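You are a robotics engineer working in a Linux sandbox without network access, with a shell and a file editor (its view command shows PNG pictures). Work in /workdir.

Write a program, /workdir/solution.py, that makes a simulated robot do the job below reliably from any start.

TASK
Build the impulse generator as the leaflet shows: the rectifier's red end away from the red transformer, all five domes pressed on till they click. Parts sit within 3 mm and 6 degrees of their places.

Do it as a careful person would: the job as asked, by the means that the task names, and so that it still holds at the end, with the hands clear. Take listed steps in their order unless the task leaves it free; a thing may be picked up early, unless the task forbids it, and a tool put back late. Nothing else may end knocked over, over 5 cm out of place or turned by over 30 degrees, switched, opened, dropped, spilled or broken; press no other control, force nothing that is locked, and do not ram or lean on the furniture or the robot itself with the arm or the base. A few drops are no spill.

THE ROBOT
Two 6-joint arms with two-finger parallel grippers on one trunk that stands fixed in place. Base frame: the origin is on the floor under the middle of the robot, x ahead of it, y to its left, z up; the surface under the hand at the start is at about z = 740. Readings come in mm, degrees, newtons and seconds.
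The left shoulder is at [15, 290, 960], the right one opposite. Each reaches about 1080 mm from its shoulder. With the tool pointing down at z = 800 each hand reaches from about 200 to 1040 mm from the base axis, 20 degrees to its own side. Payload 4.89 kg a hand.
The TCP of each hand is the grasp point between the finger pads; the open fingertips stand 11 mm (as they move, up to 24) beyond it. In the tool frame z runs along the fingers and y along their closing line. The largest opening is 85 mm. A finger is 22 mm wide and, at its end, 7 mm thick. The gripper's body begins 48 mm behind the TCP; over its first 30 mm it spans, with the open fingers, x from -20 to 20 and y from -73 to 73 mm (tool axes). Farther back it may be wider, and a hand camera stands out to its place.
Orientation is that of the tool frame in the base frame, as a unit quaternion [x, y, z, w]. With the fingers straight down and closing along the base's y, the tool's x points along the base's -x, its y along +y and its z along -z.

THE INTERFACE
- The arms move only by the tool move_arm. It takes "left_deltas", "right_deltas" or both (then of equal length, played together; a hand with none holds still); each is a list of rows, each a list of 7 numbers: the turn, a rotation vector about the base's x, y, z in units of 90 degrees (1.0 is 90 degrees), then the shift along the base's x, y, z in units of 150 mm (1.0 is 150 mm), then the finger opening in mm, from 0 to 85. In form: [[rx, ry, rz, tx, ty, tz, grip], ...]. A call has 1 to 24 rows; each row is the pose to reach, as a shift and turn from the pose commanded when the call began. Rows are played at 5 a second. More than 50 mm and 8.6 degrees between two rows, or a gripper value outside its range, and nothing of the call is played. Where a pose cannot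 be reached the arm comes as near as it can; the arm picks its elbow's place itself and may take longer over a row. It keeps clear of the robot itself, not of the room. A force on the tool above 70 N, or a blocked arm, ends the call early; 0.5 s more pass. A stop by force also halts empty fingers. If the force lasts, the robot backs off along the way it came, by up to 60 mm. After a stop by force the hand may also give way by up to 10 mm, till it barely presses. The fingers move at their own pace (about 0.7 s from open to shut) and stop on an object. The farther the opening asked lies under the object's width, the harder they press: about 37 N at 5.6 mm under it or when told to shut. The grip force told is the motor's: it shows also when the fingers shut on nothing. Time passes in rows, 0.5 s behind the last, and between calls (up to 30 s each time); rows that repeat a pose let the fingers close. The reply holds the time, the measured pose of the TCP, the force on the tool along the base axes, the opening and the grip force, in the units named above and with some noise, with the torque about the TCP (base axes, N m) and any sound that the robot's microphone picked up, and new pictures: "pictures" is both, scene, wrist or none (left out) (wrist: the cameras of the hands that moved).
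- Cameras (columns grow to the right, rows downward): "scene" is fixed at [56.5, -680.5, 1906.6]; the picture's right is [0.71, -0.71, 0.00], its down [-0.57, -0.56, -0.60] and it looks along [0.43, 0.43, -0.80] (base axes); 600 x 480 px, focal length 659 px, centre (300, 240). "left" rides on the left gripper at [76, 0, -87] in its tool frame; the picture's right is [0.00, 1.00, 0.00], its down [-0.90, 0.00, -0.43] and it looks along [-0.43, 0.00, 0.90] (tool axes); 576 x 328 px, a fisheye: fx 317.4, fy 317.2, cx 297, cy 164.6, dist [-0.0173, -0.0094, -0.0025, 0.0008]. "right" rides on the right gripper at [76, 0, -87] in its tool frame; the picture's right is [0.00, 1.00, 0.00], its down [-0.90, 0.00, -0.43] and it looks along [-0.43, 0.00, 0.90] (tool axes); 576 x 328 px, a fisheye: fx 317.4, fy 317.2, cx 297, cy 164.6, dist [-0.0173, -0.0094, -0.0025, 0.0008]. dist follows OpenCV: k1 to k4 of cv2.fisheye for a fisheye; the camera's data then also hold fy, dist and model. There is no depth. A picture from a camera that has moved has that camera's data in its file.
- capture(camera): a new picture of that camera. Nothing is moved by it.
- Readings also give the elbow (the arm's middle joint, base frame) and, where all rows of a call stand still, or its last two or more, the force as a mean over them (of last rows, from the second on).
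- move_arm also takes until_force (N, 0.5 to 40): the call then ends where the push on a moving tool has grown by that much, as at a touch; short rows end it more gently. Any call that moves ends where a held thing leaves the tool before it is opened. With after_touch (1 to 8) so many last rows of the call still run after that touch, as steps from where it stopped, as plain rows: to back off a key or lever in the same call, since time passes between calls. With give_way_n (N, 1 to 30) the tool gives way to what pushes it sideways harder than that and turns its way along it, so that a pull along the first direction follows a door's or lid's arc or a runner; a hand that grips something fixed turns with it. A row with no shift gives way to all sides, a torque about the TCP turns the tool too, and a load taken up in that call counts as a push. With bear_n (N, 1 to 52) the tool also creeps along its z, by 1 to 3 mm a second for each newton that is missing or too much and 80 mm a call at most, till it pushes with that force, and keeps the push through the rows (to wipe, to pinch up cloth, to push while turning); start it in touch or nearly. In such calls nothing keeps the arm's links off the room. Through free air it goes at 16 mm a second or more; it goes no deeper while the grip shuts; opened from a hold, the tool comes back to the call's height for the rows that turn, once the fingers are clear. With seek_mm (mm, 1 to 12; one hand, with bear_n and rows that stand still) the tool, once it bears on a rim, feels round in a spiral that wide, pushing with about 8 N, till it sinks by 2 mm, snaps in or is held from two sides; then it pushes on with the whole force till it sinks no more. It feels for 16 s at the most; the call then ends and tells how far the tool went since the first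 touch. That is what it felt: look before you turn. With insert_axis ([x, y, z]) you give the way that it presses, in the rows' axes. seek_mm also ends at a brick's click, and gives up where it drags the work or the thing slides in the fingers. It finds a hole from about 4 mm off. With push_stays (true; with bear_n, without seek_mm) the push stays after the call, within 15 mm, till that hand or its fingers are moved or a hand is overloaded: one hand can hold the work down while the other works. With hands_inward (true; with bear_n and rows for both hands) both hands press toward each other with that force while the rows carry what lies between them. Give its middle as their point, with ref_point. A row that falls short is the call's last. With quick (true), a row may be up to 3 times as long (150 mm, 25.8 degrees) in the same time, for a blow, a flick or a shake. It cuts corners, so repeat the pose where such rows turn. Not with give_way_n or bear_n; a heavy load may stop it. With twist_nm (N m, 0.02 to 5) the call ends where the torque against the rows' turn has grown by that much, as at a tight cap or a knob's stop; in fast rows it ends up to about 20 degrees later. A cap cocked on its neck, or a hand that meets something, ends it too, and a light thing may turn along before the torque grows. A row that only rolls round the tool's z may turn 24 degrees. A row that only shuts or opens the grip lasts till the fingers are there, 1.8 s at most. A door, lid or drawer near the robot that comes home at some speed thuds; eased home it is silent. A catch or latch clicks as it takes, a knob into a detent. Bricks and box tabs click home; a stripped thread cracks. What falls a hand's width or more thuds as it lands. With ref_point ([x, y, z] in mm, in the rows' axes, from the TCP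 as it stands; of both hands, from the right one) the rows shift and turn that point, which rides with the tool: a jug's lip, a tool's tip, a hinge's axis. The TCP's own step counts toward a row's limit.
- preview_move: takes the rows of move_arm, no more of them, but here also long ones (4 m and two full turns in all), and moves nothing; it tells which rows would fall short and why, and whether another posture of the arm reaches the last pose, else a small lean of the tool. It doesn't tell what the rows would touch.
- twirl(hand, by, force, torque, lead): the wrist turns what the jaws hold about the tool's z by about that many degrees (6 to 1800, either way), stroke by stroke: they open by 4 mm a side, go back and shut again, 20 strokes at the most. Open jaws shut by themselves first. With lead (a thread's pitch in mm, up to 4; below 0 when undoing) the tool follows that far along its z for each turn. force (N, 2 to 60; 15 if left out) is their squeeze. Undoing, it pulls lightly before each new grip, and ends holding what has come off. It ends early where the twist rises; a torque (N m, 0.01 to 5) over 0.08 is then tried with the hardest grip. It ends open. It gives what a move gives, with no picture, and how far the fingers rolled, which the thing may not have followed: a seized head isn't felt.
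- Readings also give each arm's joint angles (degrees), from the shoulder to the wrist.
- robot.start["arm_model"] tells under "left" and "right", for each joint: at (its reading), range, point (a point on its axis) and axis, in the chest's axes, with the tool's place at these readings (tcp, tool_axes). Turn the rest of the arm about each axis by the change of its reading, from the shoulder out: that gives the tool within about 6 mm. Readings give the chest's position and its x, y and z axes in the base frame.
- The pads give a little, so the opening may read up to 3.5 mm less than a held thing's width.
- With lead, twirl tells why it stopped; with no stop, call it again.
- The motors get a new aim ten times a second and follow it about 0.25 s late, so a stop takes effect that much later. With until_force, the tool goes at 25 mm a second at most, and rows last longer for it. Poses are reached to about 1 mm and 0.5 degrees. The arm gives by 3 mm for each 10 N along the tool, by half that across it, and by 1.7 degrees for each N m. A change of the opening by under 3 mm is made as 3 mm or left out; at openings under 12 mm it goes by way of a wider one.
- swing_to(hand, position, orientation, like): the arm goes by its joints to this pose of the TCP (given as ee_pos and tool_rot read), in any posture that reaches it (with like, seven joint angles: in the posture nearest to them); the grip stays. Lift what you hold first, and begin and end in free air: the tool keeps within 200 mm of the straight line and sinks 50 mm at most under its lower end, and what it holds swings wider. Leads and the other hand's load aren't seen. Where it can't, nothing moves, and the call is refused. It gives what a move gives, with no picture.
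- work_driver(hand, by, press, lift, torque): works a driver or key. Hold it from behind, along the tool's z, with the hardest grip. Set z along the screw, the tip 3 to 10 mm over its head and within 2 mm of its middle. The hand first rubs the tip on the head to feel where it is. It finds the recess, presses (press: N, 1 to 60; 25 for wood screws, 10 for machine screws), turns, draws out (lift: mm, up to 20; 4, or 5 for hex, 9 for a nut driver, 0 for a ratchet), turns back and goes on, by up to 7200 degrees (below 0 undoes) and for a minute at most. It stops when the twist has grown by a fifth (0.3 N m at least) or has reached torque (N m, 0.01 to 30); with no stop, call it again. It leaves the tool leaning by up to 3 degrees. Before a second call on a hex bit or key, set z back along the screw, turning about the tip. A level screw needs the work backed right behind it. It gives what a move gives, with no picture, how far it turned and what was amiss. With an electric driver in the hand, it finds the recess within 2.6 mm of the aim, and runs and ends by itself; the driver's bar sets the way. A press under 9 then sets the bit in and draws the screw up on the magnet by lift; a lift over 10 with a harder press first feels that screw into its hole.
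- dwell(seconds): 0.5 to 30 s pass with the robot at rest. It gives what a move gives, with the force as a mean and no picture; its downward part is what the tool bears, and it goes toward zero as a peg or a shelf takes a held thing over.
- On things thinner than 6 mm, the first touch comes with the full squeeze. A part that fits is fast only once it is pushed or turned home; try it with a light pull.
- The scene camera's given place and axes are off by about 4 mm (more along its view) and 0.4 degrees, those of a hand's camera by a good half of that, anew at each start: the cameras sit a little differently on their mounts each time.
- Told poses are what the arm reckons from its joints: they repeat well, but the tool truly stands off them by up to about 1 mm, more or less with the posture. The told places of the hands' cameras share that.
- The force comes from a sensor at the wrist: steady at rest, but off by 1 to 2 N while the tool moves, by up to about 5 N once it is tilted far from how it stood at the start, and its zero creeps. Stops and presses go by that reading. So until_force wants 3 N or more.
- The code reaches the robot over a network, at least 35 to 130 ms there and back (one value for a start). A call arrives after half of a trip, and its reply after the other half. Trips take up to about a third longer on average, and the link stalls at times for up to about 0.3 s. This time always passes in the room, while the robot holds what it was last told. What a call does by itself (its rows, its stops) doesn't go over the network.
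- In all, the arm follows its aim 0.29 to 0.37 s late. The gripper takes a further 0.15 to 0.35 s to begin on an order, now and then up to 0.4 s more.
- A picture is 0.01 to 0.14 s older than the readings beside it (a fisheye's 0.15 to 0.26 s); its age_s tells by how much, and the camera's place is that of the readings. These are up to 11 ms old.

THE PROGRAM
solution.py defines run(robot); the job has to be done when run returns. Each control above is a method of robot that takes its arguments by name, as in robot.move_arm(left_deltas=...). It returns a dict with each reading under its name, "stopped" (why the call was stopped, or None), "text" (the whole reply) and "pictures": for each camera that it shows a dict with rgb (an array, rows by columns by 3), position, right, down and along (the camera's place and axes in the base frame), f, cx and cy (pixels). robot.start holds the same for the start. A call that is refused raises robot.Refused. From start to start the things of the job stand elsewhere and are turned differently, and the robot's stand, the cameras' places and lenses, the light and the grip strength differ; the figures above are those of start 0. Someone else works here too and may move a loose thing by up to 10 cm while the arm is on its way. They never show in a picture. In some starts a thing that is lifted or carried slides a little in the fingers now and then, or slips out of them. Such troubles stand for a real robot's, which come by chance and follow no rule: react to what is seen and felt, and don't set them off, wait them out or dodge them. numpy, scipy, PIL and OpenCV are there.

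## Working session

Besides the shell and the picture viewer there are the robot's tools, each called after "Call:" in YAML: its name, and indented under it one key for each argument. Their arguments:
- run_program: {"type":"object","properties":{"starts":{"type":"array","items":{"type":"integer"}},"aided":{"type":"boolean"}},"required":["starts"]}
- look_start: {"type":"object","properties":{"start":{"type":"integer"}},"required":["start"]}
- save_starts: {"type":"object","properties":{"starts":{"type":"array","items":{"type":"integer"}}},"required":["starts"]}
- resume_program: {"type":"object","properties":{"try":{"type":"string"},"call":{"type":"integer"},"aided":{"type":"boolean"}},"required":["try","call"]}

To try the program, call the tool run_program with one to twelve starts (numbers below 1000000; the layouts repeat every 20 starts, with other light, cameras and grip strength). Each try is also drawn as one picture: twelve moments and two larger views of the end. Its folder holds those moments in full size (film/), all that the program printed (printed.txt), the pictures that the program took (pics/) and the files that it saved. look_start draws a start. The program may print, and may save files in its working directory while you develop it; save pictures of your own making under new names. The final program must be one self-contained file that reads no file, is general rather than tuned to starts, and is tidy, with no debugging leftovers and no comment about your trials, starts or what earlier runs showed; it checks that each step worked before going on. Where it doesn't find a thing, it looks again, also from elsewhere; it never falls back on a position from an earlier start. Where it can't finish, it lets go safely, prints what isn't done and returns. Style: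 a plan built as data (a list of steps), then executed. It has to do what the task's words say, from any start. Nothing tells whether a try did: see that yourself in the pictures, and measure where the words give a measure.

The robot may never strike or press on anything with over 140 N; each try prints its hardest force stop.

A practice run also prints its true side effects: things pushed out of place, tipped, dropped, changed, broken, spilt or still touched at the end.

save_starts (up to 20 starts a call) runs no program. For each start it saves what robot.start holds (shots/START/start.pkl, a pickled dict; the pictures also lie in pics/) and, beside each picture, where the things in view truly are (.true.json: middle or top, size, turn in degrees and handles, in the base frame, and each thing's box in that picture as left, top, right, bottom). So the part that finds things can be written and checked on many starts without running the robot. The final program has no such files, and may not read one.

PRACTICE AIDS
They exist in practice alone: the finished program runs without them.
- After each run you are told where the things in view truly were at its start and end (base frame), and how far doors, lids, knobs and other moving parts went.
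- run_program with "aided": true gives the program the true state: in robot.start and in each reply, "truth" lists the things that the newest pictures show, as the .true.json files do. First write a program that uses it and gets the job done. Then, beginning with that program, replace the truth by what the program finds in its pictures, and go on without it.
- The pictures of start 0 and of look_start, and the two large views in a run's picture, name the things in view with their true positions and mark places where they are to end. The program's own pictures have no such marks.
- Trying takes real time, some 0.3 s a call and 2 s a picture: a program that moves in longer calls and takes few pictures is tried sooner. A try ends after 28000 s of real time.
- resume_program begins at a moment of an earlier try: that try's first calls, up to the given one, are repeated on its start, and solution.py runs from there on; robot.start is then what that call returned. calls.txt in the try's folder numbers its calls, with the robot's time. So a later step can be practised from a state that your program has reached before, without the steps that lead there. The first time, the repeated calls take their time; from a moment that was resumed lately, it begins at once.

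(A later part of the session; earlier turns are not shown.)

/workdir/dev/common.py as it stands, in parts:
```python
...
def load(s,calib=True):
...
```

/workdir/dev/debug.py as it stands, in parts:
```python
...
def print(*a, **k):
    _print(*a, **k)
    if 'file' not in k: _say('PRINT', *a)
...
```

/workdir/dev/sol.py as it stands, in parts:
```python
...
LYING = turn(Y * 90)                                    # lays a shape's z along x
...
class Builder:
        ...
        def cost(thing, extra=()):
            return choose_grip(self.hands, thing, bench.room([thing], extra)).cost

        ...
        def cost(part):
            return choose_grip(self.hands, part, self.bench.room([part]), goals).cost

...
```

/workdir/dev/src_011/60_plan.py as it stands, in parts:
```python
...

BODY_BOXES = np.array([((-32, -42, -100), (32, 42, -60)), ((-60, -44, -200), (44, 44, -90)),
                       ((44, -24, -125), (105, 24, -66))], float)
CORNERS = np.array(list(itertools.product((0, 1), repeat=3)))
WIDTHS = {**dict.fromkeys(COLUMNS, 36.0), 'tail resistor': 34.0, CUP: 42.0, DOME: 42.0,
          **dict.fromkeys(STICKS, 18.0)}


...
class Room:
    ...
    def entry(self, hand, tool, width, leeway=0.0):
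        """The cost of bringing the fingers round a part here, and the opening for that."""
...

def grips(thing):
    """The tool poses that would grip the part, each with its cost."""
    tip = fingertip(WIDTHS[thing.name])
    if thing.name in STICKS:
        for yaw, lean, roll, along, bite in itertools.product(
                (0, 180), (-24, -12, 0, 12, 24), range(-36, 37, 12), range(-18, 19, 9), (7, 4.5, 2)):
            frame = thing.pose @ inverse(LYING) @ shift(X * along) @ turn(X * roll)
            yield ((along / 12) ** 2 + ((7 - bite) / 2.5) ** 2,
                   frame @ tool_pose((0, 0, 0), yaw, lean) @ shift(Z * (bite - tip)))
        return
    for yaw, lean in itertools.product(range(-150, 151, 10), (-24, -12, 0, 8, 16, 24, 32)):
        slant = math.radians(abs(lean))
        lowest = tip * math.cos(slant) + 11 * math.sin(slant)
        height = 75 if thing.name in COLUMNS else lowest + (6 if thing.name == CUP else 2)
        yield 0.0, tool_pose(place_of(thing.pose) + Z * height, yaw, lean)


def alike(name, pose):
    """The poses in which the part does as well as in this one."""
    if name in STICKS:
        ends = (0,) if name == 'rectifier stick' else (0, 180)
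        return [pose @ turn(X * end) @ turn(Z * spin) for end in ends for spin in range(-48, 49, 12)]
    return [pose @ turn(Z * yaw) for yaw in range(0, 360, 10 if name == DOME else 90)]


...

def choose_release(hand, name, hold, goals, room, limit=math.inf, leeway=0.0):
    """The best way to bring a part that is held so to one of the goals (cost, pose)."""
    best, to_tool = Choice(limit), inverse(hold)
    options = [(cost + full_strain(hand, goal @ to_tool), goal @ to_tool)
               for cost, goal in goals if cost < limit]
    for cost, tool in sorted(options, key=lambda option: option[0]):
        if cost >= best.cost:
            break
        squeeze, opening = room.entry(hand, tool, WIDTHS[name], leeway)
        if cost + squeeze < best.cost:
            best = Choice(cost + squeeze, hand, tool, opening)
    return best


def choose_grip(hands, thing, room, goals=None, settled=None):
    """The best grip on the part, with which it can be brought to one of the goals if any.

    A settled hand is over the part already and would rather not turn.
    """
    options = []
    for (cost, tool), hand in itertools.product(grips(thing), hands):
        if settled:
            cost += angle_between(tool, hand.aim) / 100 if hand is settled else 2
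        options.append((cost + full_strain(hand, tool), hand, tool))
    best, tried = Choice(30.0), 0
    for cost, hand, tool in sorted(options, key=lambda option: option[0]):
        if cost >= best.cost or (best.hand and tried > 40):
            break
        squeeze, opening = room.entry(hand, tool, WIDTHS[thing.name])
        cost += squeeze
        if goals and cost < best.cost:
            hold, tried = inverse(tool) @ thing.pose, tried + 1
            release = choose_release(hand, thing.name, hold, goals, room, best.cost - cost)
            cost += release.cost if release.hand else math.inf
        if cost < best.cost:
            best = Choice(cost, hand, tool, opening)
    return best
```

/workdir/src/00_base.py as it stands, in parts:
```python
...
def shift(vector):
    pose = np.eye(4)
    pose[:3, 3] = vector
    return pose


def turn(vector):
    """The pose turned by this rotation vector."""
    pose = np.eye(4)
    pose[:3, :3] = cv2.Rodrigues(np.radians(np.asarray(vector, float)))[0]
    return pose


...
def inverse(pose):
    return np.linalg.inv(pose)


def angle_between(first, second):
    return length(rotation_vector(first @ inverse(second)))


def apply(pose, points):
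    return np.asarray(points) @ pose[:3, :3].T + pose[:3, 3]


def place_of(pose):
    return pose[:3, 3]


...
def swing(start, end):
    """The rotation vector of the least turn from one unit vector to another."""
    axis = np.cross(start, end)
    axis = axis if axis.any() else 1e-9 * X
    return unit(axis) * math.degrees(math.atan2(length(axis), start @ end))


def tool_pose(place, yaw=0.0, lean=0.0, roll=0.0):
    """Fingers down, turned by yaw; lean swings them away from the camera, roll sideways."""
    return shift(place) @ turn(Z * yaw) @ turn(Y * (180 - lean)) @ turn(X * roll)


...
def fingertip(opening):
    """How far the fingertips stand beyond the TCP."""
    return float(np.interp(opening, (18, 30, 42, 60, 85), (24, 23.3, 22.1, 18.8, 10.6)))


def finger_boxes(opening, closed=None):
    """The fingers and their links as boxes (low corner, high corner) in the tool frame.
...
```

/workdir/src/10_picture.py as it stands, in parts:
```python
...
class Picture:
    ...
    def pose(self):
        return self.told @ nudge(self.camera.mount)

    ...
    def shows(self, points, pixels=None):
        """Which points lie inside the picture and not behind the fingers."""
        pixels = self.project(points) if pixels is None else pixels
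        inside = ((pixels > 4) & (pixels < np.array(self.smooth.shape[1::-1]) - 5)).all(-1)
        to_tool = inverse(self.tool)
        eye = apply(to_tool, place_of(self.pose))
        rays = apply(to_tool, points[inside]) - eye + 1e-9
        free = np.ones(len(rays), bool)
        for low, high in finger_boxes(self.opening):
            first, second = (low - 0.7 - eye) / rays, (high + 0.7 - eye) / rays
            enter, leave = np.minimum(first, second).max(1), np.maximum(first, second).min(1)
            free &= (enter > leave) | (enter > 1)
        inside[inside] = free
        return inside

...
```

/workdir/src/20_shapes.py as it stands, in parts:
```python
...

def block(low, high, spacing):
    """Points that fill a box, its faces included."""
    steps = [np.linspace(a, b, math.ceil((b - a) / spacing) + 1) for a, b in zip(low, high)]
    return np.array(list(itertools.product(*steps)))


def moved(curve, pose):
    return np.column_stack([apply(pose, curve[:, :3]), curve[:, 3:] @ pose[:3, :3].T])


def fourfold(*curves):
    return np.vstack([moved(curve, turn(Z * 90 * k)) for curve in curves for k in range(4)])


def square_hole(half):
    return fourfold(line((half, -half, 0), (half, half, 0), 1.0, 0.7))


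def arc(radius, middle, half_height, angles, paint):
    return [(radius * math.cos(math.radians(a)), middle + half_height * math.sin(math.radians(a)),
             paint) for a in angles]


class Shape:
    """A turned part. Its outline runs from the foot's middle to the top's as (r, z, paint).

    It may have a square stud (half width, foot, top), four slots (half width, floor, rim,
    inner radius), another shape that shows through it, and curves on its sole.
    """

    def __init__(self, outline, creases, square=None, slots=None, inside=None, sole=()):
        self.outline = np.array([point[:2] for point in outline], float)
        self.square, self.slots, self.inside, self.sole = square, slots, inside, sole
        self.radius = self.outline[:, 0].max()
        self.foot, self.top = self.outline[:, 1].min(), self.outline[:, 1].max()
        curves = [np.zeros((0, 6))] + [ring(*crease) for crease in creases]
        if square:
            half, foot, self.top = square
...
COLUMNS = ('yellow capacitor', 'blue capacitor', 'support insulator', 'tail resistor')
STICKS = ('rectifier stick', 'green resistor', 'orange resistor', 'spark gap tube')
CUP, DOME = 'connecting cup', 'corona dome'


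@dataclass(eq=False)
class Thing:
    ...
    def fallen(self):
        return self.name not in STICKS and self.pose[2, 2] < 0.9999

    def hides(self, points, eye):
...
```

```bash
cd /workdir && cat dev/debug.py dev/mk.sh dev/ev.sh dev/t_fall.py dev/tf.sh dev/common.py dev/t_find.py dev/t_plan.py; ls; sed -n '/^def find_parts/,$p' dev/src_011/40_find.py
```

```text
# ================= development only
import pickle, time, traceback
_S = dict(robot=None, truth={}, log=[], calls=0, t=0.0, pics=0, ims=[])
_out = open('log.txt', 'w')
def _say(*a):
    print(f"[{_S['calls']} {_S['t']:.0f}s]", *a, file=_out, flush=True)
_print = print
def print(*a, **k):
    _print(*a, **k)
    if 'file' not in k: _say('PRINT', *a)
class _Robot:
    def __init__(s, r): s.r = r; s.start = r.start; s.Refused = r.Refused
    def __getattr__(s, name):
        def call(**k):
            rep = getattr(s.r, name)(**k); _S['calls'] += 1; _S['t'] = rep.get('time_s', _S['t'])
            t = rep.get('truth')
            if t: _S['truth'] = t['things'] if isinstance(t, dict) else t
            txt = rep['text']
            odd = [l for l in txt.splitlines() if l.startswith('heard') or 'out of reach' in l]
            if odd or (rep.get('stopped') and 'until_force' not in k): _say('   !', rep.get('stopped'), *odd)
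            if rep.get('stopped') and 'until_force' in k and 'grown' not in str(rep.get('stopped')) and _S.get('st') != str(rep['stopped'])[:12]:
                _S['st'] = str(rep['stopped'])[:12]; _say('   stop text:', rep['stopped'])
            return rep
        return call
def _err(name, pose):
    c = [t for t in _S['truth'] if t['name'] == name]
    if not c: return ''
    m = apply(pose, SHAPES[name].middle); t = min(c, key=lambda t: length(m - t['centre']))
    yaw = wrap(heading(pose[:3, 2]) - t['yaw'], 180) if name in STICKS else wrap(heading(pose[:3, 0]) - t['yaw'], 90) * (name != DOME)
    tilt = math.degrees(math.asin(abs(pose[2, 2]))) if name in STICKS else math.degrees(math.acos(min(1, pose[2, 2])))
    return f"err {(m - t['centre']).round(1)} yaw {yaw:.1f} tilt {tilt:.1f}/{t['tilt']}"
def _crop(pic, things, text, half=130, sc=1.5):
    u0 = pic.project(np.mean([t.middle for t in things], 0)); M = np.array([[sc, 0, sc * (half - u0[0])], [0, sc, sc * (half - u0[1])]])
    im = cv2.warpAffine(np.ascontiguousarray(pic.data['rgb'][..., ::-1]), M, (int(2 * half * sc),) * 2, flags=cv2.INTER_CUBIC)
    for k, t in enumerate(things):
        for _, c in Match(t.shape, [pic], [o for o in things if o is not t and o.name != 'socket']).curves(t.pose):
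            for u in pic.project(apply(t.pose, c[:, :3])):
                q = np.round((u - u0 + half) * sc).astype(int)
                if 0 <= q.min() and q.max() < len(im): im[q[1], q[0]] = (255, 0, 255) if k == 0 else (0, 0, 255)
    cv2.putText(im, f"{_S['calls']} {text}", (3, 12), 0, .42, (0, 255, 255), 1)
    cv2.imwrite(f"ov_{_S['calls']:04d}_{text.split()[0]}.jpg", im, [1, 92])
def _keep(tag, pics, **k):
    _S['log'].append(dict(tag=tag, call=_S['calls'], truth=_S['truth'], pics=[dict(n=p.n, side=p.side, data={a: b for a, b in p.data.items() if a != 'rgb'}, tool=p.tool, opening=p.opening, mount=p.camera.mount.copy(), gains=p.camera.gains) for p in pics], **k))
def _wrap(cls, name):
    def deco(f):
        old = getattr(cls, name)
        setattr(cls, name, lambda *a, **k: f(old, *a, **k))
    return deco
def _tp(tool):
    yaw, off = yaw_and_swing(tool); return f"{place_of(tool).round(1)} yaw {yaw:.0f} off {length(off):.0f}"
@_wrap(Hand, 'look')
def _(old, h, *g):
    p = old(h, *g); p.n = _S['calls']; p.side = h.side; return p
@_wrap(Hand, 'feel')
def _(old, h, goal, force, step):
    r = old(h, goal, force, step)
    if r: _say(f"   touch {(place_of(h.tool) - place_of(goal)).round(1)} from goal, F {h.reading('wrist_force')} open {h.opening}")
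    return r
@_wrap(Builder, 'take_stock')
def _(old, b, pics):
    t0 = time.process_time(); old(b, pics)
    _keep('stock', pics, loose=[(t.name, t.pose) for t in b.bench.loose], built=[(t.name, t.pose) for t in b.bench.built], fixed={k: getattr(b.bench, k) and getattr(b.bench, k).pose for k in ('plate', 'leaflet', 'rack')}, table=b.bench.table)
    _say(f"stock {len(b.bench.loose)}/{b.bench.wanted.total()} cpu {time.process_time() - t0:.0f} plate {place_of(b.bench.plate.pose).round(1)}", [(t.name[:5], *t.middle.round().astype(int).tolist()) for t in b.bench.loose])
@_wrap(Builder, 'look_closely')
def _(old, b, t, pics):
    before = t.pose
    try: old(b, t, pics)
    finally:
        _keep('close', pics, name=t.name, before=before, pose=t.pose)
        _say(f"  close {t.name} {t.middle.round(1)} moved {length(place_of(t.pose) - place_of(before)):.1f} like {b.bench.match(t, pics).likeness(t.pose):.2f}", _err(t.name, t.pose))
        _crop(pics[-1], [t], 'close ' + t.name, 65, 3)
@_wrap(Builder, 'pick')
def _(old, b, t, goals):
    h = old(b, t, goals)
    _say(f"  picked {t.name} by {h.side} {_tp(h.tool)} open {h.opening} hold {place_of(h.hold).round(1)}" if h else f"  no grip for {t.name}")
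    return h
@_wrap(Builder, 'check_hold')
def _(old, b, h, pic):
    before = h.hold
    try: return old(b, h, pic)
    finally:
        d = h.hold @ inverse(before); now = pic.tool @ h.hold; m = Match(h.load.shape, [pic])
        _keep('hold', [pic], name=h.load.name, before=before, hold=h.hold)
        _say(f"  hold {h.load.name} shift {(apply(h.hold, h.load.shape.middle) - apply(before, h.load.shape.middle)).round(1)} turn {rotation_vector(d).round(1)} like {m.likeness(now):.2f} open {h.opening}", _err(h.load.name, now), '| before', _err(h.load.name, pic.tool @ before))
        _S['pic'] = pic
        _crop(pic, [Thing(h.load.name, now)], 'hold ' + h.load.name)
@_wrap(Builder, 'lower')
def _(old, b, h, tool):
    r = old(b, h, tool); _say(f"  lower {h.load.name} -> {r} at {_tp(tool)} part {apply(tool @ h.hold, h.load.shape.middle).round(1)}"); return r
@_wrap(Builder, 'sits')
def _(old, b, step, pics):
    bases = b.bench.bases(step.posts); seat = seat_on(step.part, bases); r = old(b, step, pics)
    t = (b.bench.bridges if step.part in STICKS else b.bench.towers[step.posts[0]])[-1] if r else Thing(step.part, seat)
    _keep('sits', pics, name=step.part, seat=seat, pose=t.pose, ok=r, bases=[(x.name, x.pose) for x in bases], built=[(x.name, x.pose) for x in b.bench.built])
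    _say(f"  sits {r} off seat {(place_of(t.pose) - place_of(seat)).round(1)} like {Match(t.shape, pics).likeness(t.pose):.2f}", _err(t.name, t.pose))
    _crop(pics[-1], [t], 'sits ' + t.name, 100, 2); return r
@_wrap(Builder, 'carry_out')
def _(old, b, step):
    _say('STEP', step, f'cpu {time.process_time():.0f}'); return old(b, step)
_run = run
def run(robot):
    try: _run(_Robot(robot))
    except Exception: print(traceback.format_exc()[-1500:])
    finally:
        _say('END', f'cpu {time.process_time():.0f}'); pickle.dump(_S['log'], open('log.pkl', 'wb')); _print('calls', _S['calls'], 'time', _S['t'])
import os, random
_N = int(os.getcwd().rsplit('start', 1)[1]) if 'start' in os.getcwd() and os.getcwd().rsplit('start', 1)[1].isdigit() else -1
_say('start', _N, os.getcwd())
def _drop(b, h, goal, rng):
    """carry toward goal and open the fingers on the way"""
    up = at_height(h.aim, CRUISE); h.move(up)
    n = max(3, math.ceil(length(place_of(goal) - place_of(up)) / 45)); k = rng.randrange(1, n)
    goal = shift(place_of(goal) - place_of(up)) @ up
    rows = [[0, 0, 0, *((place_of(goal) - place_of(up)) * (i + 1) / n / 150), h.grip if i < k - 2 else 60] for i in range(n)]
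    h.reply = h.robot.move_arm(**{f'{h.side}_deltas': np.array(rows, float).tolist()}); h.aim = h.tool; h.grip = 60.
    h.set_grip(60); _say('NOTE dropped', h.load.name); h.load = None
if 1000 <= _N < 2000:
    def _run(robot):
        b = Builder(robot); b.set_up(); rng = random.Random(_N)
        for name in (rng.choice(COLUMNS[:3]), CUP, DOME, CUP, DOME, 'tail resistor', CUP, DOME):
            try:
                t = rng.choice([t for t in b.bench.loose if t.name == name]); h = b.pick(t, None)
                if not h: continue
                goal = h.within_reach(at_height(shift(place_of(b.bench.plate.pose) - place_of(h.aim)) @ h.aim, CRUISE))
                _drop(b, h, goal, rng)
            except Setback as x: _say('NOTE', x); b.free_hands()
        pics = b.sweep() + b.sweep(); ts = {}
        _keep('after', pics, built=[(t.name, t.pose) for t in b.bench.built], loose=[(t.name, t.pose) for t in b.bench.loose])
        b.withdraw()
#!/bin/bash
cd /workdir; cat src/*.py > solution.py; [ "$1" = final ] || cat dev/debug.py >> solution.py
python -c "import ast;ast.parse(open('solution.py').read())" && python -m pyflakes solution.py 2>/dev/null | grep -v "redefinition of unused '_'"; true
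#!/bin/bash
# events of note in the runs that match
for d in /workdir/runs/$1*; do [ -f $d/log.pkl ] || continue; echo "== $(basename $d) $(tail -1 $d/log.txt)"; python - $d/log.txt <<'P'
import sys,re
for l in open(sys.argv[1]):
    l=l.rstrip(); show='PRINT' in l or '-> False' in l or 'no grip' in l or ('!' in l and 'snap' not in l) or 'NOTE' in l
    m=re.search(r'moved ([\d.]+) like ([\d.]+)',l); show|=bool(m and (float(m[1])>6 or float(m[2])<.45))
    m=re.search(r'hold .* shift \[(.*?)\] turn \[(.*?)\] like ([\d.]+)',l); show|=bool(m and (max(abs(float(x)) for x in m[1].split())>2.3 or max(abs(float(x)) for x in m[2].split())>5 or float(m[3])<.45))
    m=re.search(r'sits (\w+).* like ([\d.]+)',l); show|=bool(m and m[1]=='True' and float(m[2])<.4)
    m=re.search(r'stock (\d+)/(\d+)',l); show|=bool(m and m[1]!=m[2])
    if show and 'is built' not in l: print(l[:215] if 'stock' not in l else l[:40])
P
done
from rl import *
def bench_of(run,e):
    st=[x for x in pickle.load(open(f'/workdir/runs/{run}/log.pkl','rb')) if x['tag']=='stock'][0]; F=st['fixed']
    b=Bench(Thing('plate',F['plate']),st['table'],Thing('leaflet',F['leaflet']),None if F['rack'] is None else Thing('rack',F['rack']))
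    for n,p in e['built']:
        if n in('socket','transformer'): continue
        b.add(Thing(n,p),(min(POSTS,key=lambda c:length((place_of(b.towers[c][0].pose)-place_of(p))[:2])),))
    return b
def tilt(p): return math.degrees(math.acos(np.clip(p[2,2],-1,1)))
if __name__=='__main__':
  for a in sys.argv[1:]:
    r,k=a.split(':'); e=list(entries(r,'stock','after'))[int(k)]; b=bench_of(r,e)
    if r=='009_start1': b.towers['red'].pop()
    t0=time.process_time(); s=Search(e['pics'],b); t1=time.process_time(); n=len(s.found); print('==',a,'sure',n,'missing',dict(s.missing))
    s.try_fallen(); s.accept(.72); print('  cpu %.0f %.0f'%(t1-t0,time.process_time()-t1),'missing',dict(s.missing)); L={id(t):l for l,t in s.trials}; ims=[]
    for i,t in enumerate(s.found):
        if i>=n or t.name==DOME and L[id(t)]<1.03:
            tr=truth_of(e,t.name,t.pose); print('  ','late' if i>=n else 'sure',t.name[:8],t.middle.round(),'tilt %.0f like %.2f'%(tilt(t.pose),L[id(t)]),tr and ((t.middle-tr['centre']).round(1),tr['tilt']))
        if i>=n: ims.append(cv2.resize(crop(s.view.best_views(t.middle)[0],t.shape,t.pose,60 if t.name in COLUMNS+STICKS else 40,3,f'{r[-4:]} {t.name[:6]} {L[id(t)]:.2f}'),(240,240)))
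    print('   next',[(t.name[:4],t.middle.round().tolist(),round(tilt(t.pose)),round(float(l),2)) for l,t in sorted(s.trials,key=lambda x:-x[0]) if t not in s.found and t.name in {x.name for x in s.found[n:]}|set(s.missing) and not any(overlap(t,o) for o in s.found[:n])][:7])
    pickle.dump(ims,open(f'/tmp/fall_{a}.pkl','wb'))
cd /workdir/dev; python -c "import common"; rm -f /tmp/fall_*; (python t_fall.py 011_start1002:1 011_start1006:1 010_start31:2 > /tmp/a.txt 2>&1 & python t_fall.py 011_start1009:1 011_start1010:1 009_start1:-1 > /tmp/b.txt 2>&1; wait); cat /tmp/a.txt /tmp/b.txt; python fs.py
import sys,glob,pickle,os,time,types
import numpy as np, cv2
src=''.join(open(f).read() for f in sorted(glob.glob('/workdir/src/*.py')))
if open('/workdir/dev/sol.py').read()!=src: open('/workdir/dev/sol.py','w').write(src)
os.environ['OMP_NUM_THREADS']='1'; cv2.setNumThreads(1); np.set_printoptions(suppress=True,linewidth=200)
sys.path.insert(0,'/workdir/dev')
from sol import *
def load(s,calib=True):
    f=[x for x in glob.glob(f'/workdir/runs/00[678]_start{s}/data.pkl')][0]
    d=pickle.load(open(f,'rb')); cams={k:Camera() for k in('left','right')}
    for e in d['log']: e['pic']=Picture(e['data'],cams[e['side']],e['tool'],e['opening'])
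    for k,c in cams.items(): c.balance([e['pic'] for e in d['log'] if e['side']==k and e['tag']=='survey'])
    d['cams']=cams; d['survey']=[e['pic'] for e in d['log'] if e['tag']=='survey']
    if calib:
        c=pickle.load(open('/workdir/dev/calib.pkl','rb'))[s]
        d['plate']=c['plate']
        for k in cams: cams[k].mount=c[k]
    return d
def true_pose(t):
    c=np.array(t['centre'],float)
    if t['size'][0]>90:
        return shift(c)@turn(Z*t['yaw'])@turn(Y*90)
    return shift((c[0],c[1],740))@turn(Z*t['yaw'])
def crop(pic,shape,pose,half=60,sc=3,text='',ctr=None):
    u0=pic.project(apply(pose,[0,0,(shape.top+shape.foot)/2]) if ctr is None else ctr); M=np.array([[sc,0,sc*(half-u0[0])],[0,sc,sc*(half-u0[1])]])
    im=cv2.warpAffine(np.ascontiguousarray(pic.data['rgb'][...,::-1]),M,(int(2*half*sc),)*2,flags=cv2.INTER_CUBIC)
    for u in pic.project(apply(pose,np.vstack([np.zeros((0,6))]+[c for _,c in Match(shape,[pic]).curves(pose)])[:,:3])):
        q=np.round((u-u0+half)*sc).astype(int)
        if 0<=q.min() and q.max()<len(im): im[q[1]:q[1]+2,q[0]:q[0]+2]=(255,0,255)
    cv2.putText(im,text,(3,12),0,.42,(0,255,255),1); return im
def sheet(ims,cols,name='/workdir/pics/m.png'):
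    ims=list(ims)
    while len(ims)%cols: ims.append(ims[0]*0)
    cv2.imwrite(name,np.vstack([np.hstack(ims[i:i+cols]) for i in range(0,len(ims),cols)]))
from common import *
for s in map(int,sys.argv[1].split(',')):
    d=load(s); t0=time.process_time(); v=Overview(d['survey']+[e['pic'] for e in d['log'] if e['tag']=='calib']); P=find_plate(v); P.pose=d['plate']
    B=Bench(P,find_table(v,P),find_leaflet(v),find_rack(v)); t1=time.process_time()
    F,D=find_parts(v,B.wanted,B); t2=time.process_time(); B.loose=F
    print(s,(B.table-place_of(P.pose)[:2]).round().tolist(),'leaf',place_of(B.leaflet.pose).round(),len(F),'doubts',len(D),f'{t1-t0:.0f}s {t2-t1:.0f}s',flush=True)
    for t in d['truth']:
        c=[f for f in F if f.name==t['name']]; e=min([length(f.middle-t['centre']) for f in c]+[999])
        if e>2.5: print('   MISS',t['name'],t['centre'],round(e,1),[x.round() for x in D])
    pickle.dump(B,open(f'dev/found{s}.pkl','wb'))
from common import *
class R: pass
for s in map(int,sys.argv[1].split(',')):
    r=R(); r.start=pickle.load(open(f'shots/{s}/start.pkl','rb')); b=Builder(r); B=b.bench=pickle.load(open(f'dev/found{s}.pkl','rb')); B.clicked=set()
    d=load(s)
    for t in B.loose:
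        for e in d['log']:
            if e['tag']=='close' and e['thing']['name']==t.name and length(t.middle-e['thing']['centre'])<15:
                try: b.look_closely(t,[x['pic'] for x in d['log'] if x['tag']=='close' and x['thing']==e['thing']])
                except Setback as x: print('  close',x)
                if length(t.middle-e['thing']['centre'])>2.2: print('  off',t.name,(t.middle-e['thing']['centre']).round(1))
                break
    for h in b.hands: h.aim=h.home
    out=[]; t0=time.process_time()
    def pick(thing,goals):
        c=choose_grip(b.hands,thing,B.room([thing]),goals)
        if not c.hand: out.append(f'[no {thing.name[:4]}]'); return None
        h=c.hand; h.grip=c.opening
        try: B.room().route(h,hover(c.tool))
        except Setback: out.append('[noroute]')
        B.loose.remove(thing); h.load,h.hold=thing,centred(inverse(c.tool)@thing.pose); h.aim=c.tool
        out.append(f'{thing.name[:4]}:{h.side[0]}{c.cost:.1f}'); return h
    def rel(h,goals):
        c=b.plan_release(h,goals)
        try: B.room().route(h,hover(c.tool))
        except Setback: out.append('[noroute2]')
        t=h.load; t.pose=c.tool@h.hold; h.load=None; h.aim=h.home; return t
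    def set_down(h): t=rel(h,B.parking(h.load)); B.loose.append(t); out.append(f'park{t.middle[:2].round()}')
    b.pick=pick; b.set_down=set_down
    try:
        b.clear_the_way(); out.append('|')
        for st in PLAN:
            if st.action is Builder.fit:
                g=[(0.,p) for p in alike(st.part,seat_on(st.part,B.bases(st.posts)))]
                h=b.fetch(st.part,g); B.add(rel(h,g),st.posts)
    except Setback as x: out.append(f'FAIL {x}')
    print(s,f'{time.process_time()-t0:.0f}s',*out,flush=True)
all_true.txt
dev
pics
runs
shots
solution.py
src
start0
tools_m.py
def find_parts(view, wanted, bench):
    """The loose parts that the overview shows, and the places that call for a closer look.

    The plainer a part looks, the later it is sought, so that it isn't taken for another.
    """
    found, doubts = [], []
    free = view.within(np.eye(4), bench.table[0] - 25, bench.table[1] + 25)
    free &= ~view.within(bench.leaflet.pose, (-10, -215), (290, 215))
    raised = view.within(bench.plate.pose, (-115, -170), (115, 170))
    low = ~view.within(bench.plate.pose, (-105, -160), (105, 160))
    if bench.rack:
        raised |= view.within(bench.rack.pose, (-105, -65), (105, 65))
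    for name in (*COLUMNS, CUP, *STICKS, DOME):
        shape, count, trials = SHAPES[name], wanted[name], []
        rests = [(np.eye(4), low)]
        if name in STICKS:
            rests = [(shift(Z * 10) @ LYING, low), (shift(Z * 23) @ LYING, raised)]
        for rest, cells in rests if count else ():
            for pose in likely_places(view, shape, rest, count + (6 if shape.inside else 3),
                                      cells & free):
                match = Match(shape, view.best_views(apply(pose, shape.middle)), bench.built + found)
                if match.paint_scores(pose)[0] > 0.2:
                    pose = fit_resting(name, pose, match, 3)
                    trials.append((match.likeness(pose), Thing(name, pose)))
        sure = True
        for likeness, thing in sorted(trials, key=lambda trial: -trial[0]):
            if any(overlap(thing, other) for other in found + bench.built):
                continue
            if count and likeness > 0.33:
                found.append(thing)
                free &= length((view.places - thing.middle)[..., :2]) > shape.radius + 8
                count, sure = count - 1, likeness > 0.45
            if (count and likeness <= 0.33 or not sure) and likeness > 0.22:
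                doubts.append((likeness, thing.middle))
    return found, [place for _, place in sorted(doubts, key=lambda doubt: -doubt[0])]
```

```bash
cd /workdir && cp -r src dev/src_mid && python - <<'E'
import re
def sub(f,a,b,n=1):
    s=open('src/'+f).read(); assert s.count(a)>=1,(f,a); assert n!=1 or s.count(a)==1,(f,a,s.count(a)); open('src/'+f,'w').write(s.replace(a,b))

# ---- gripper as a thing
s=open('src/00_base.py').read()
s=s.rstrip('\n')+'''


def block(low, high, spacing):
    """Points that fill a box, its faces included."""
    steps = [np.linspace(a, b, math.ceil((b - a) / spacing) + 1) for a, b in zip(low, high)]
    return np.array(list(itertools.product(*steps)))


BODY_BOXES = np.array([((-32, -42, -100), (32, 42, -60)), ((-60, -44, -200), (44, 44, -90)),
                       ((44, -24, -125), (105, 24, -66))], float)


class Gripper:
    """A gripper as it stands, which hides things and is in the way."""
    name = 'gripper'

    def __init__(self, tool, opening):
        self.tool, self.boxes = tool, finger_boxes(opening)

    @cached_property
    def hull(self):
        return apply(self.tool, np.vstack([block(*box, 4) for box in self.boxes]
                                          + [block(*box, 10) for box in BODY_BOXES]))

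    def hides(self, points, eye):
        to_tool = inverse(self.tool)
        eye = apply(to_tool, eye)
        rays, hidden = apply(to_tool, points) - eye + 1e-9, np.zeros(len(points), bool)
        for low, high in self.boxes:
            first, second = (low - 0.7 - eye) / rays, (high + 0.7 - eye) / rays
            enter, leave = np.minimum(first, second).max(1), np.maximum(first, second).min(1)
            hidden |= enter < np.minimum(leave, 1)
        return hidden


'''
open('src/00_base.py','w').write(s)
sub('10_picture.py','''        to_tool = inverse(self.tool)
        eye = apply(to_tool, place_of(self.pose))
        rays = apply(to_tool, points[inside]) - eye + 1e-9
        free = np.ones(len(rays), bool)
        for low, high in finger_boxes(self.opening):
            first, second = (low - 0.7 - eye) / rays, (high + 0.7 - eye) / rays
            enter, leave = np.minimum(first, second).max(1), np.maximum(first, second).min(1)
            free &= (enter > leave) | (enter > 1)
        inside[inside] = free
''','''        gripper = Gripper(self.tool, self.opening)
        inside[inside] = ~gripper.hides(points[inside], place_of(self.pose))
''')
sub('20_shapes.py','''def block(low, high, spacing):
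    """Points that fill a box, its faces included."""
    steps = [np.linspace(a, b, math.ceil((b - a) / spacing) + 1) for a, b in zip(low, high)]
    return np.array(list(itertools.product(*steps)))


''','')
sub('20_shapes.py','''CUP, DOME = 'connecting cup', 'corona dome'
''','''CUP, DOME = 'connecting cup', 'corona dome'
WIDTHS = {**dict.fromkeys(COLUMNS, 36.0), 'tail resistor': 34.0, CUP: 42.0, DOME: 42.0,
          **dict.fromkeys(STICKS, 18.0)}
''')
sub('20_shapes.py','''        return self.name not in STICKS and self.pose[2, 2] < 0.9999
''','''        """Whether a round part stands anything but level."""
        return self.name not in STICKS and self.pose[2, 2] < 0.9999

    @property
    def toppled(self):
        """Whether it has fallen so far that one hand can't set it upright."""
        return self.fallen and self.pose[2, 2] < 0.7

    @property
    def width(self):
        """Its width where it is gripped; a toppled column is taken by its foot."""
        return 40.0 if self.name in COLUMNS and self.toppled else WIDTHS[self.name]
''')
sub('60_plan.py','''BODY_BOXES = np.array([((-32, -42, -100), (32, 42, -60)), ((-60, -44, -200), (44, 44, -90)),
                       ((44, -24, -125), (105, 24, -66))], float)
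''','')
sub('60_plan.py','''WIDTHS = {**dict.fromkeys(COLUMNS, 36.0), 'tail resistor': 34.0, CUP: 42.0, DOME: 42.0,
          **dict.fromkeys(STICKS, 18.0)}
''','''MOST_PITCH = 145.0          # how far a wrist can turn the fingers up from straight down
''')
s=open('src/60_plan.py').read()
a=s.index('def grips(thing):'); b=s.index('def alike(')
s=s[:a]+'''def stick_grips(thing, tip):
    for yaw, lean, roll, along, bite in itertools.product(
            (0, 180), (-24, -12, 0, 12, 24), range(-36, 37, 12), range(-18, 19, 9), (7, 4.5, 2)):
        frame = thing.pose @ inverse(LYING) @ shift(X * along) @ turn(X * roll)
        yield ((along / 12) ** 2 + ((7 - bite) / 2.5) ** 2,
               frame @ tool_pose((0, 0, 0), yaw, lean) @ shift(Z * (bite - tip)))


def top_grips(thing, tip):
    frame = shift(place_of(thing.pose)) @ turn(swing(Z, thing.pose[:3, 2]))
    for yaw, lean in itertools.product(range(-150, 151, 10), (-24, -12, 0, 8, 16, 24, 32)):
        slant = math.radians(abs(lean))
        lowest = tip * math.cos(slant) + 11 * math.sin(slant)
        height = 75 if thing.name in COLUMNS else lowest + (6 if thing.name == CUP else 2)
        yield 0.0, frame @ tool_pose(Z * height, yaw, lean)


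def toppled_grips(thing, tip):
    """Grips that leave the top free; those are cheap with which the wrist can turn it upward."""
    waist = {CUP: 13.0, DOME: 4.5}.get(thing.name, 9.0)
    for yaw, lean, bite in itertools.product(range(0, 360, 12), range(-180, 180, 10), (12, 8, 4)):
        tool = thing.pose @ tool_pose(Z * waist, yaw, lean) @ shift(Z * (bite - tip))
        if tool[2, 2] < -0.75:
            yield min(max(lean % 360 - MOST_PITCH, 0) / 20, 3) ** 2 + ((12 - bite) / 5) ** 2, tool


def grips(thing):
    """The tool poses that would grip the part, each with its cost."""
    kind = stick_grips if thing.name in STICKS else toppled_grips if thing.toppled else top_grips
    return kind(thing, fingertip(thing.width))


def pitch_for(hold):
    """The lean of the tool (0 to 360) at which a part that is held so stands upright."""
    return math.degrees(math.atan2(-hold[0, 2], -hold[2, 2])) % 360


'''+s[b:]
open('src/60_plan.py','w').write(s)
sub('60_plan.py','def choose_release(hand, name, hold,','def choose_release(hand, width, hold,')
sub('60_plan.py','room.entry(hand, tool, WIDTHS[name], leeway)','room.entry(hand, tool, width, leeway)')
sub('60_plan.py','room.entry(hand, tool, WIDTHS[thing.name])','room.entry(hand, tool, thing.width)')
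sub('60_plan.py','choose_release(hand, thing.name, hold,','choose_release(hand, thing.width, hold,')
sub('60_plan.py','goals=None, settled=None):','goals=None, ready=None):')
sub('60_plan.py','A settled hand is over','A ready hand is over')
sub('60_plan.py','''        if settled:
            cost += angle_between(tool, hand.aim) / 100 if hand is settled else 2''','''        if ready:
            cost += angle_between(tool, hand.aim) / 100 if hand is ready else 2''')
E
cat dev/rl.py; python - <<'E'
import pickle,glob
for f in sorted(glob.glob('/workdir/runs/01[01]_start*/log.pkl')):
    L=pickle.load(open(f,'rb')); P=[(tuple(t['centre']),t['yaw']) for e in L for t in e['truth'] if 'plate' in t['name'] or 'base' in t['name']]
    print(f[14:30],set(P), {t['name'] for e in L for t in e['truth']} if '42' in f else '')
E
```

```text
from common import *
def files(run):
    caps=[int(l.split()[0]) for l in open(f'/workdir/runs/{run}/calls.txt') if l.split()[-1]=='capture']
    fs=sorted((f for f in glob.glob(f'/workdir/runs/{run}/pics/*.png') if '/000_' not in f),key=lambda f:int(os.path.basename(f).split('_')[0]))
    return dict(zip(caps,fs))
def entries(run,*tags):
    F=files(run)
    for e in pickle.load(open(f'/workdir/runs/{run}/log.pkl','rb')):
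        if tags and e['tag'] not in tags: continue
        ps=[]
        for p in e['pics']:
            c=Camera(); c.mount=p['mount']; c.gains=p['gains']
            ps.append(Picture(dict(p['data'],rgb=np.ascontiguousarray(cv2.imread(F[p['n']])[...,::-1])),c,p['tool'],p['opening']))
        e['pics']=ps; e['run']=run; yield e
def runs(*pats): return [os.path.basename(os.path.dirname(f)) for p in pats for f in sorted(glob.glob(f'/workdir/runs/{p}*/log.pkl'))]
def truth_of(e,name,pose,tol=15):
    c=[t for t in e['truth'] if t['name']==name]; m=apply(pose,SHAPES[name].middle)
    t=min(c,key=lambda t:length(m-t['centre'])) if c else None
    return t if t and length(m-t['centre'])<tol else None
010_start20/log. set() 
010_start23/log. set() 
010_start25/log. set() 
010_start27/log. set() 
010_start28/log. set() 
010_start31/log. set() 
011_start1002/lo set() 
011_start1006/lo set() 
011_start1009/lo set() 
011_start1010/lo set() 
011_start42/log. set() {'support insulator', 'rectifier stick', 'corona dome', 'orange resistor', 'blue capacitor', 'connecting cup', 'green resistor', 'spark gap tube', 'tail resistor', 'yellow capacitor'}
011_start46/log. set() 
011_start49/log. set() 
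011_start50/log. set() 
```

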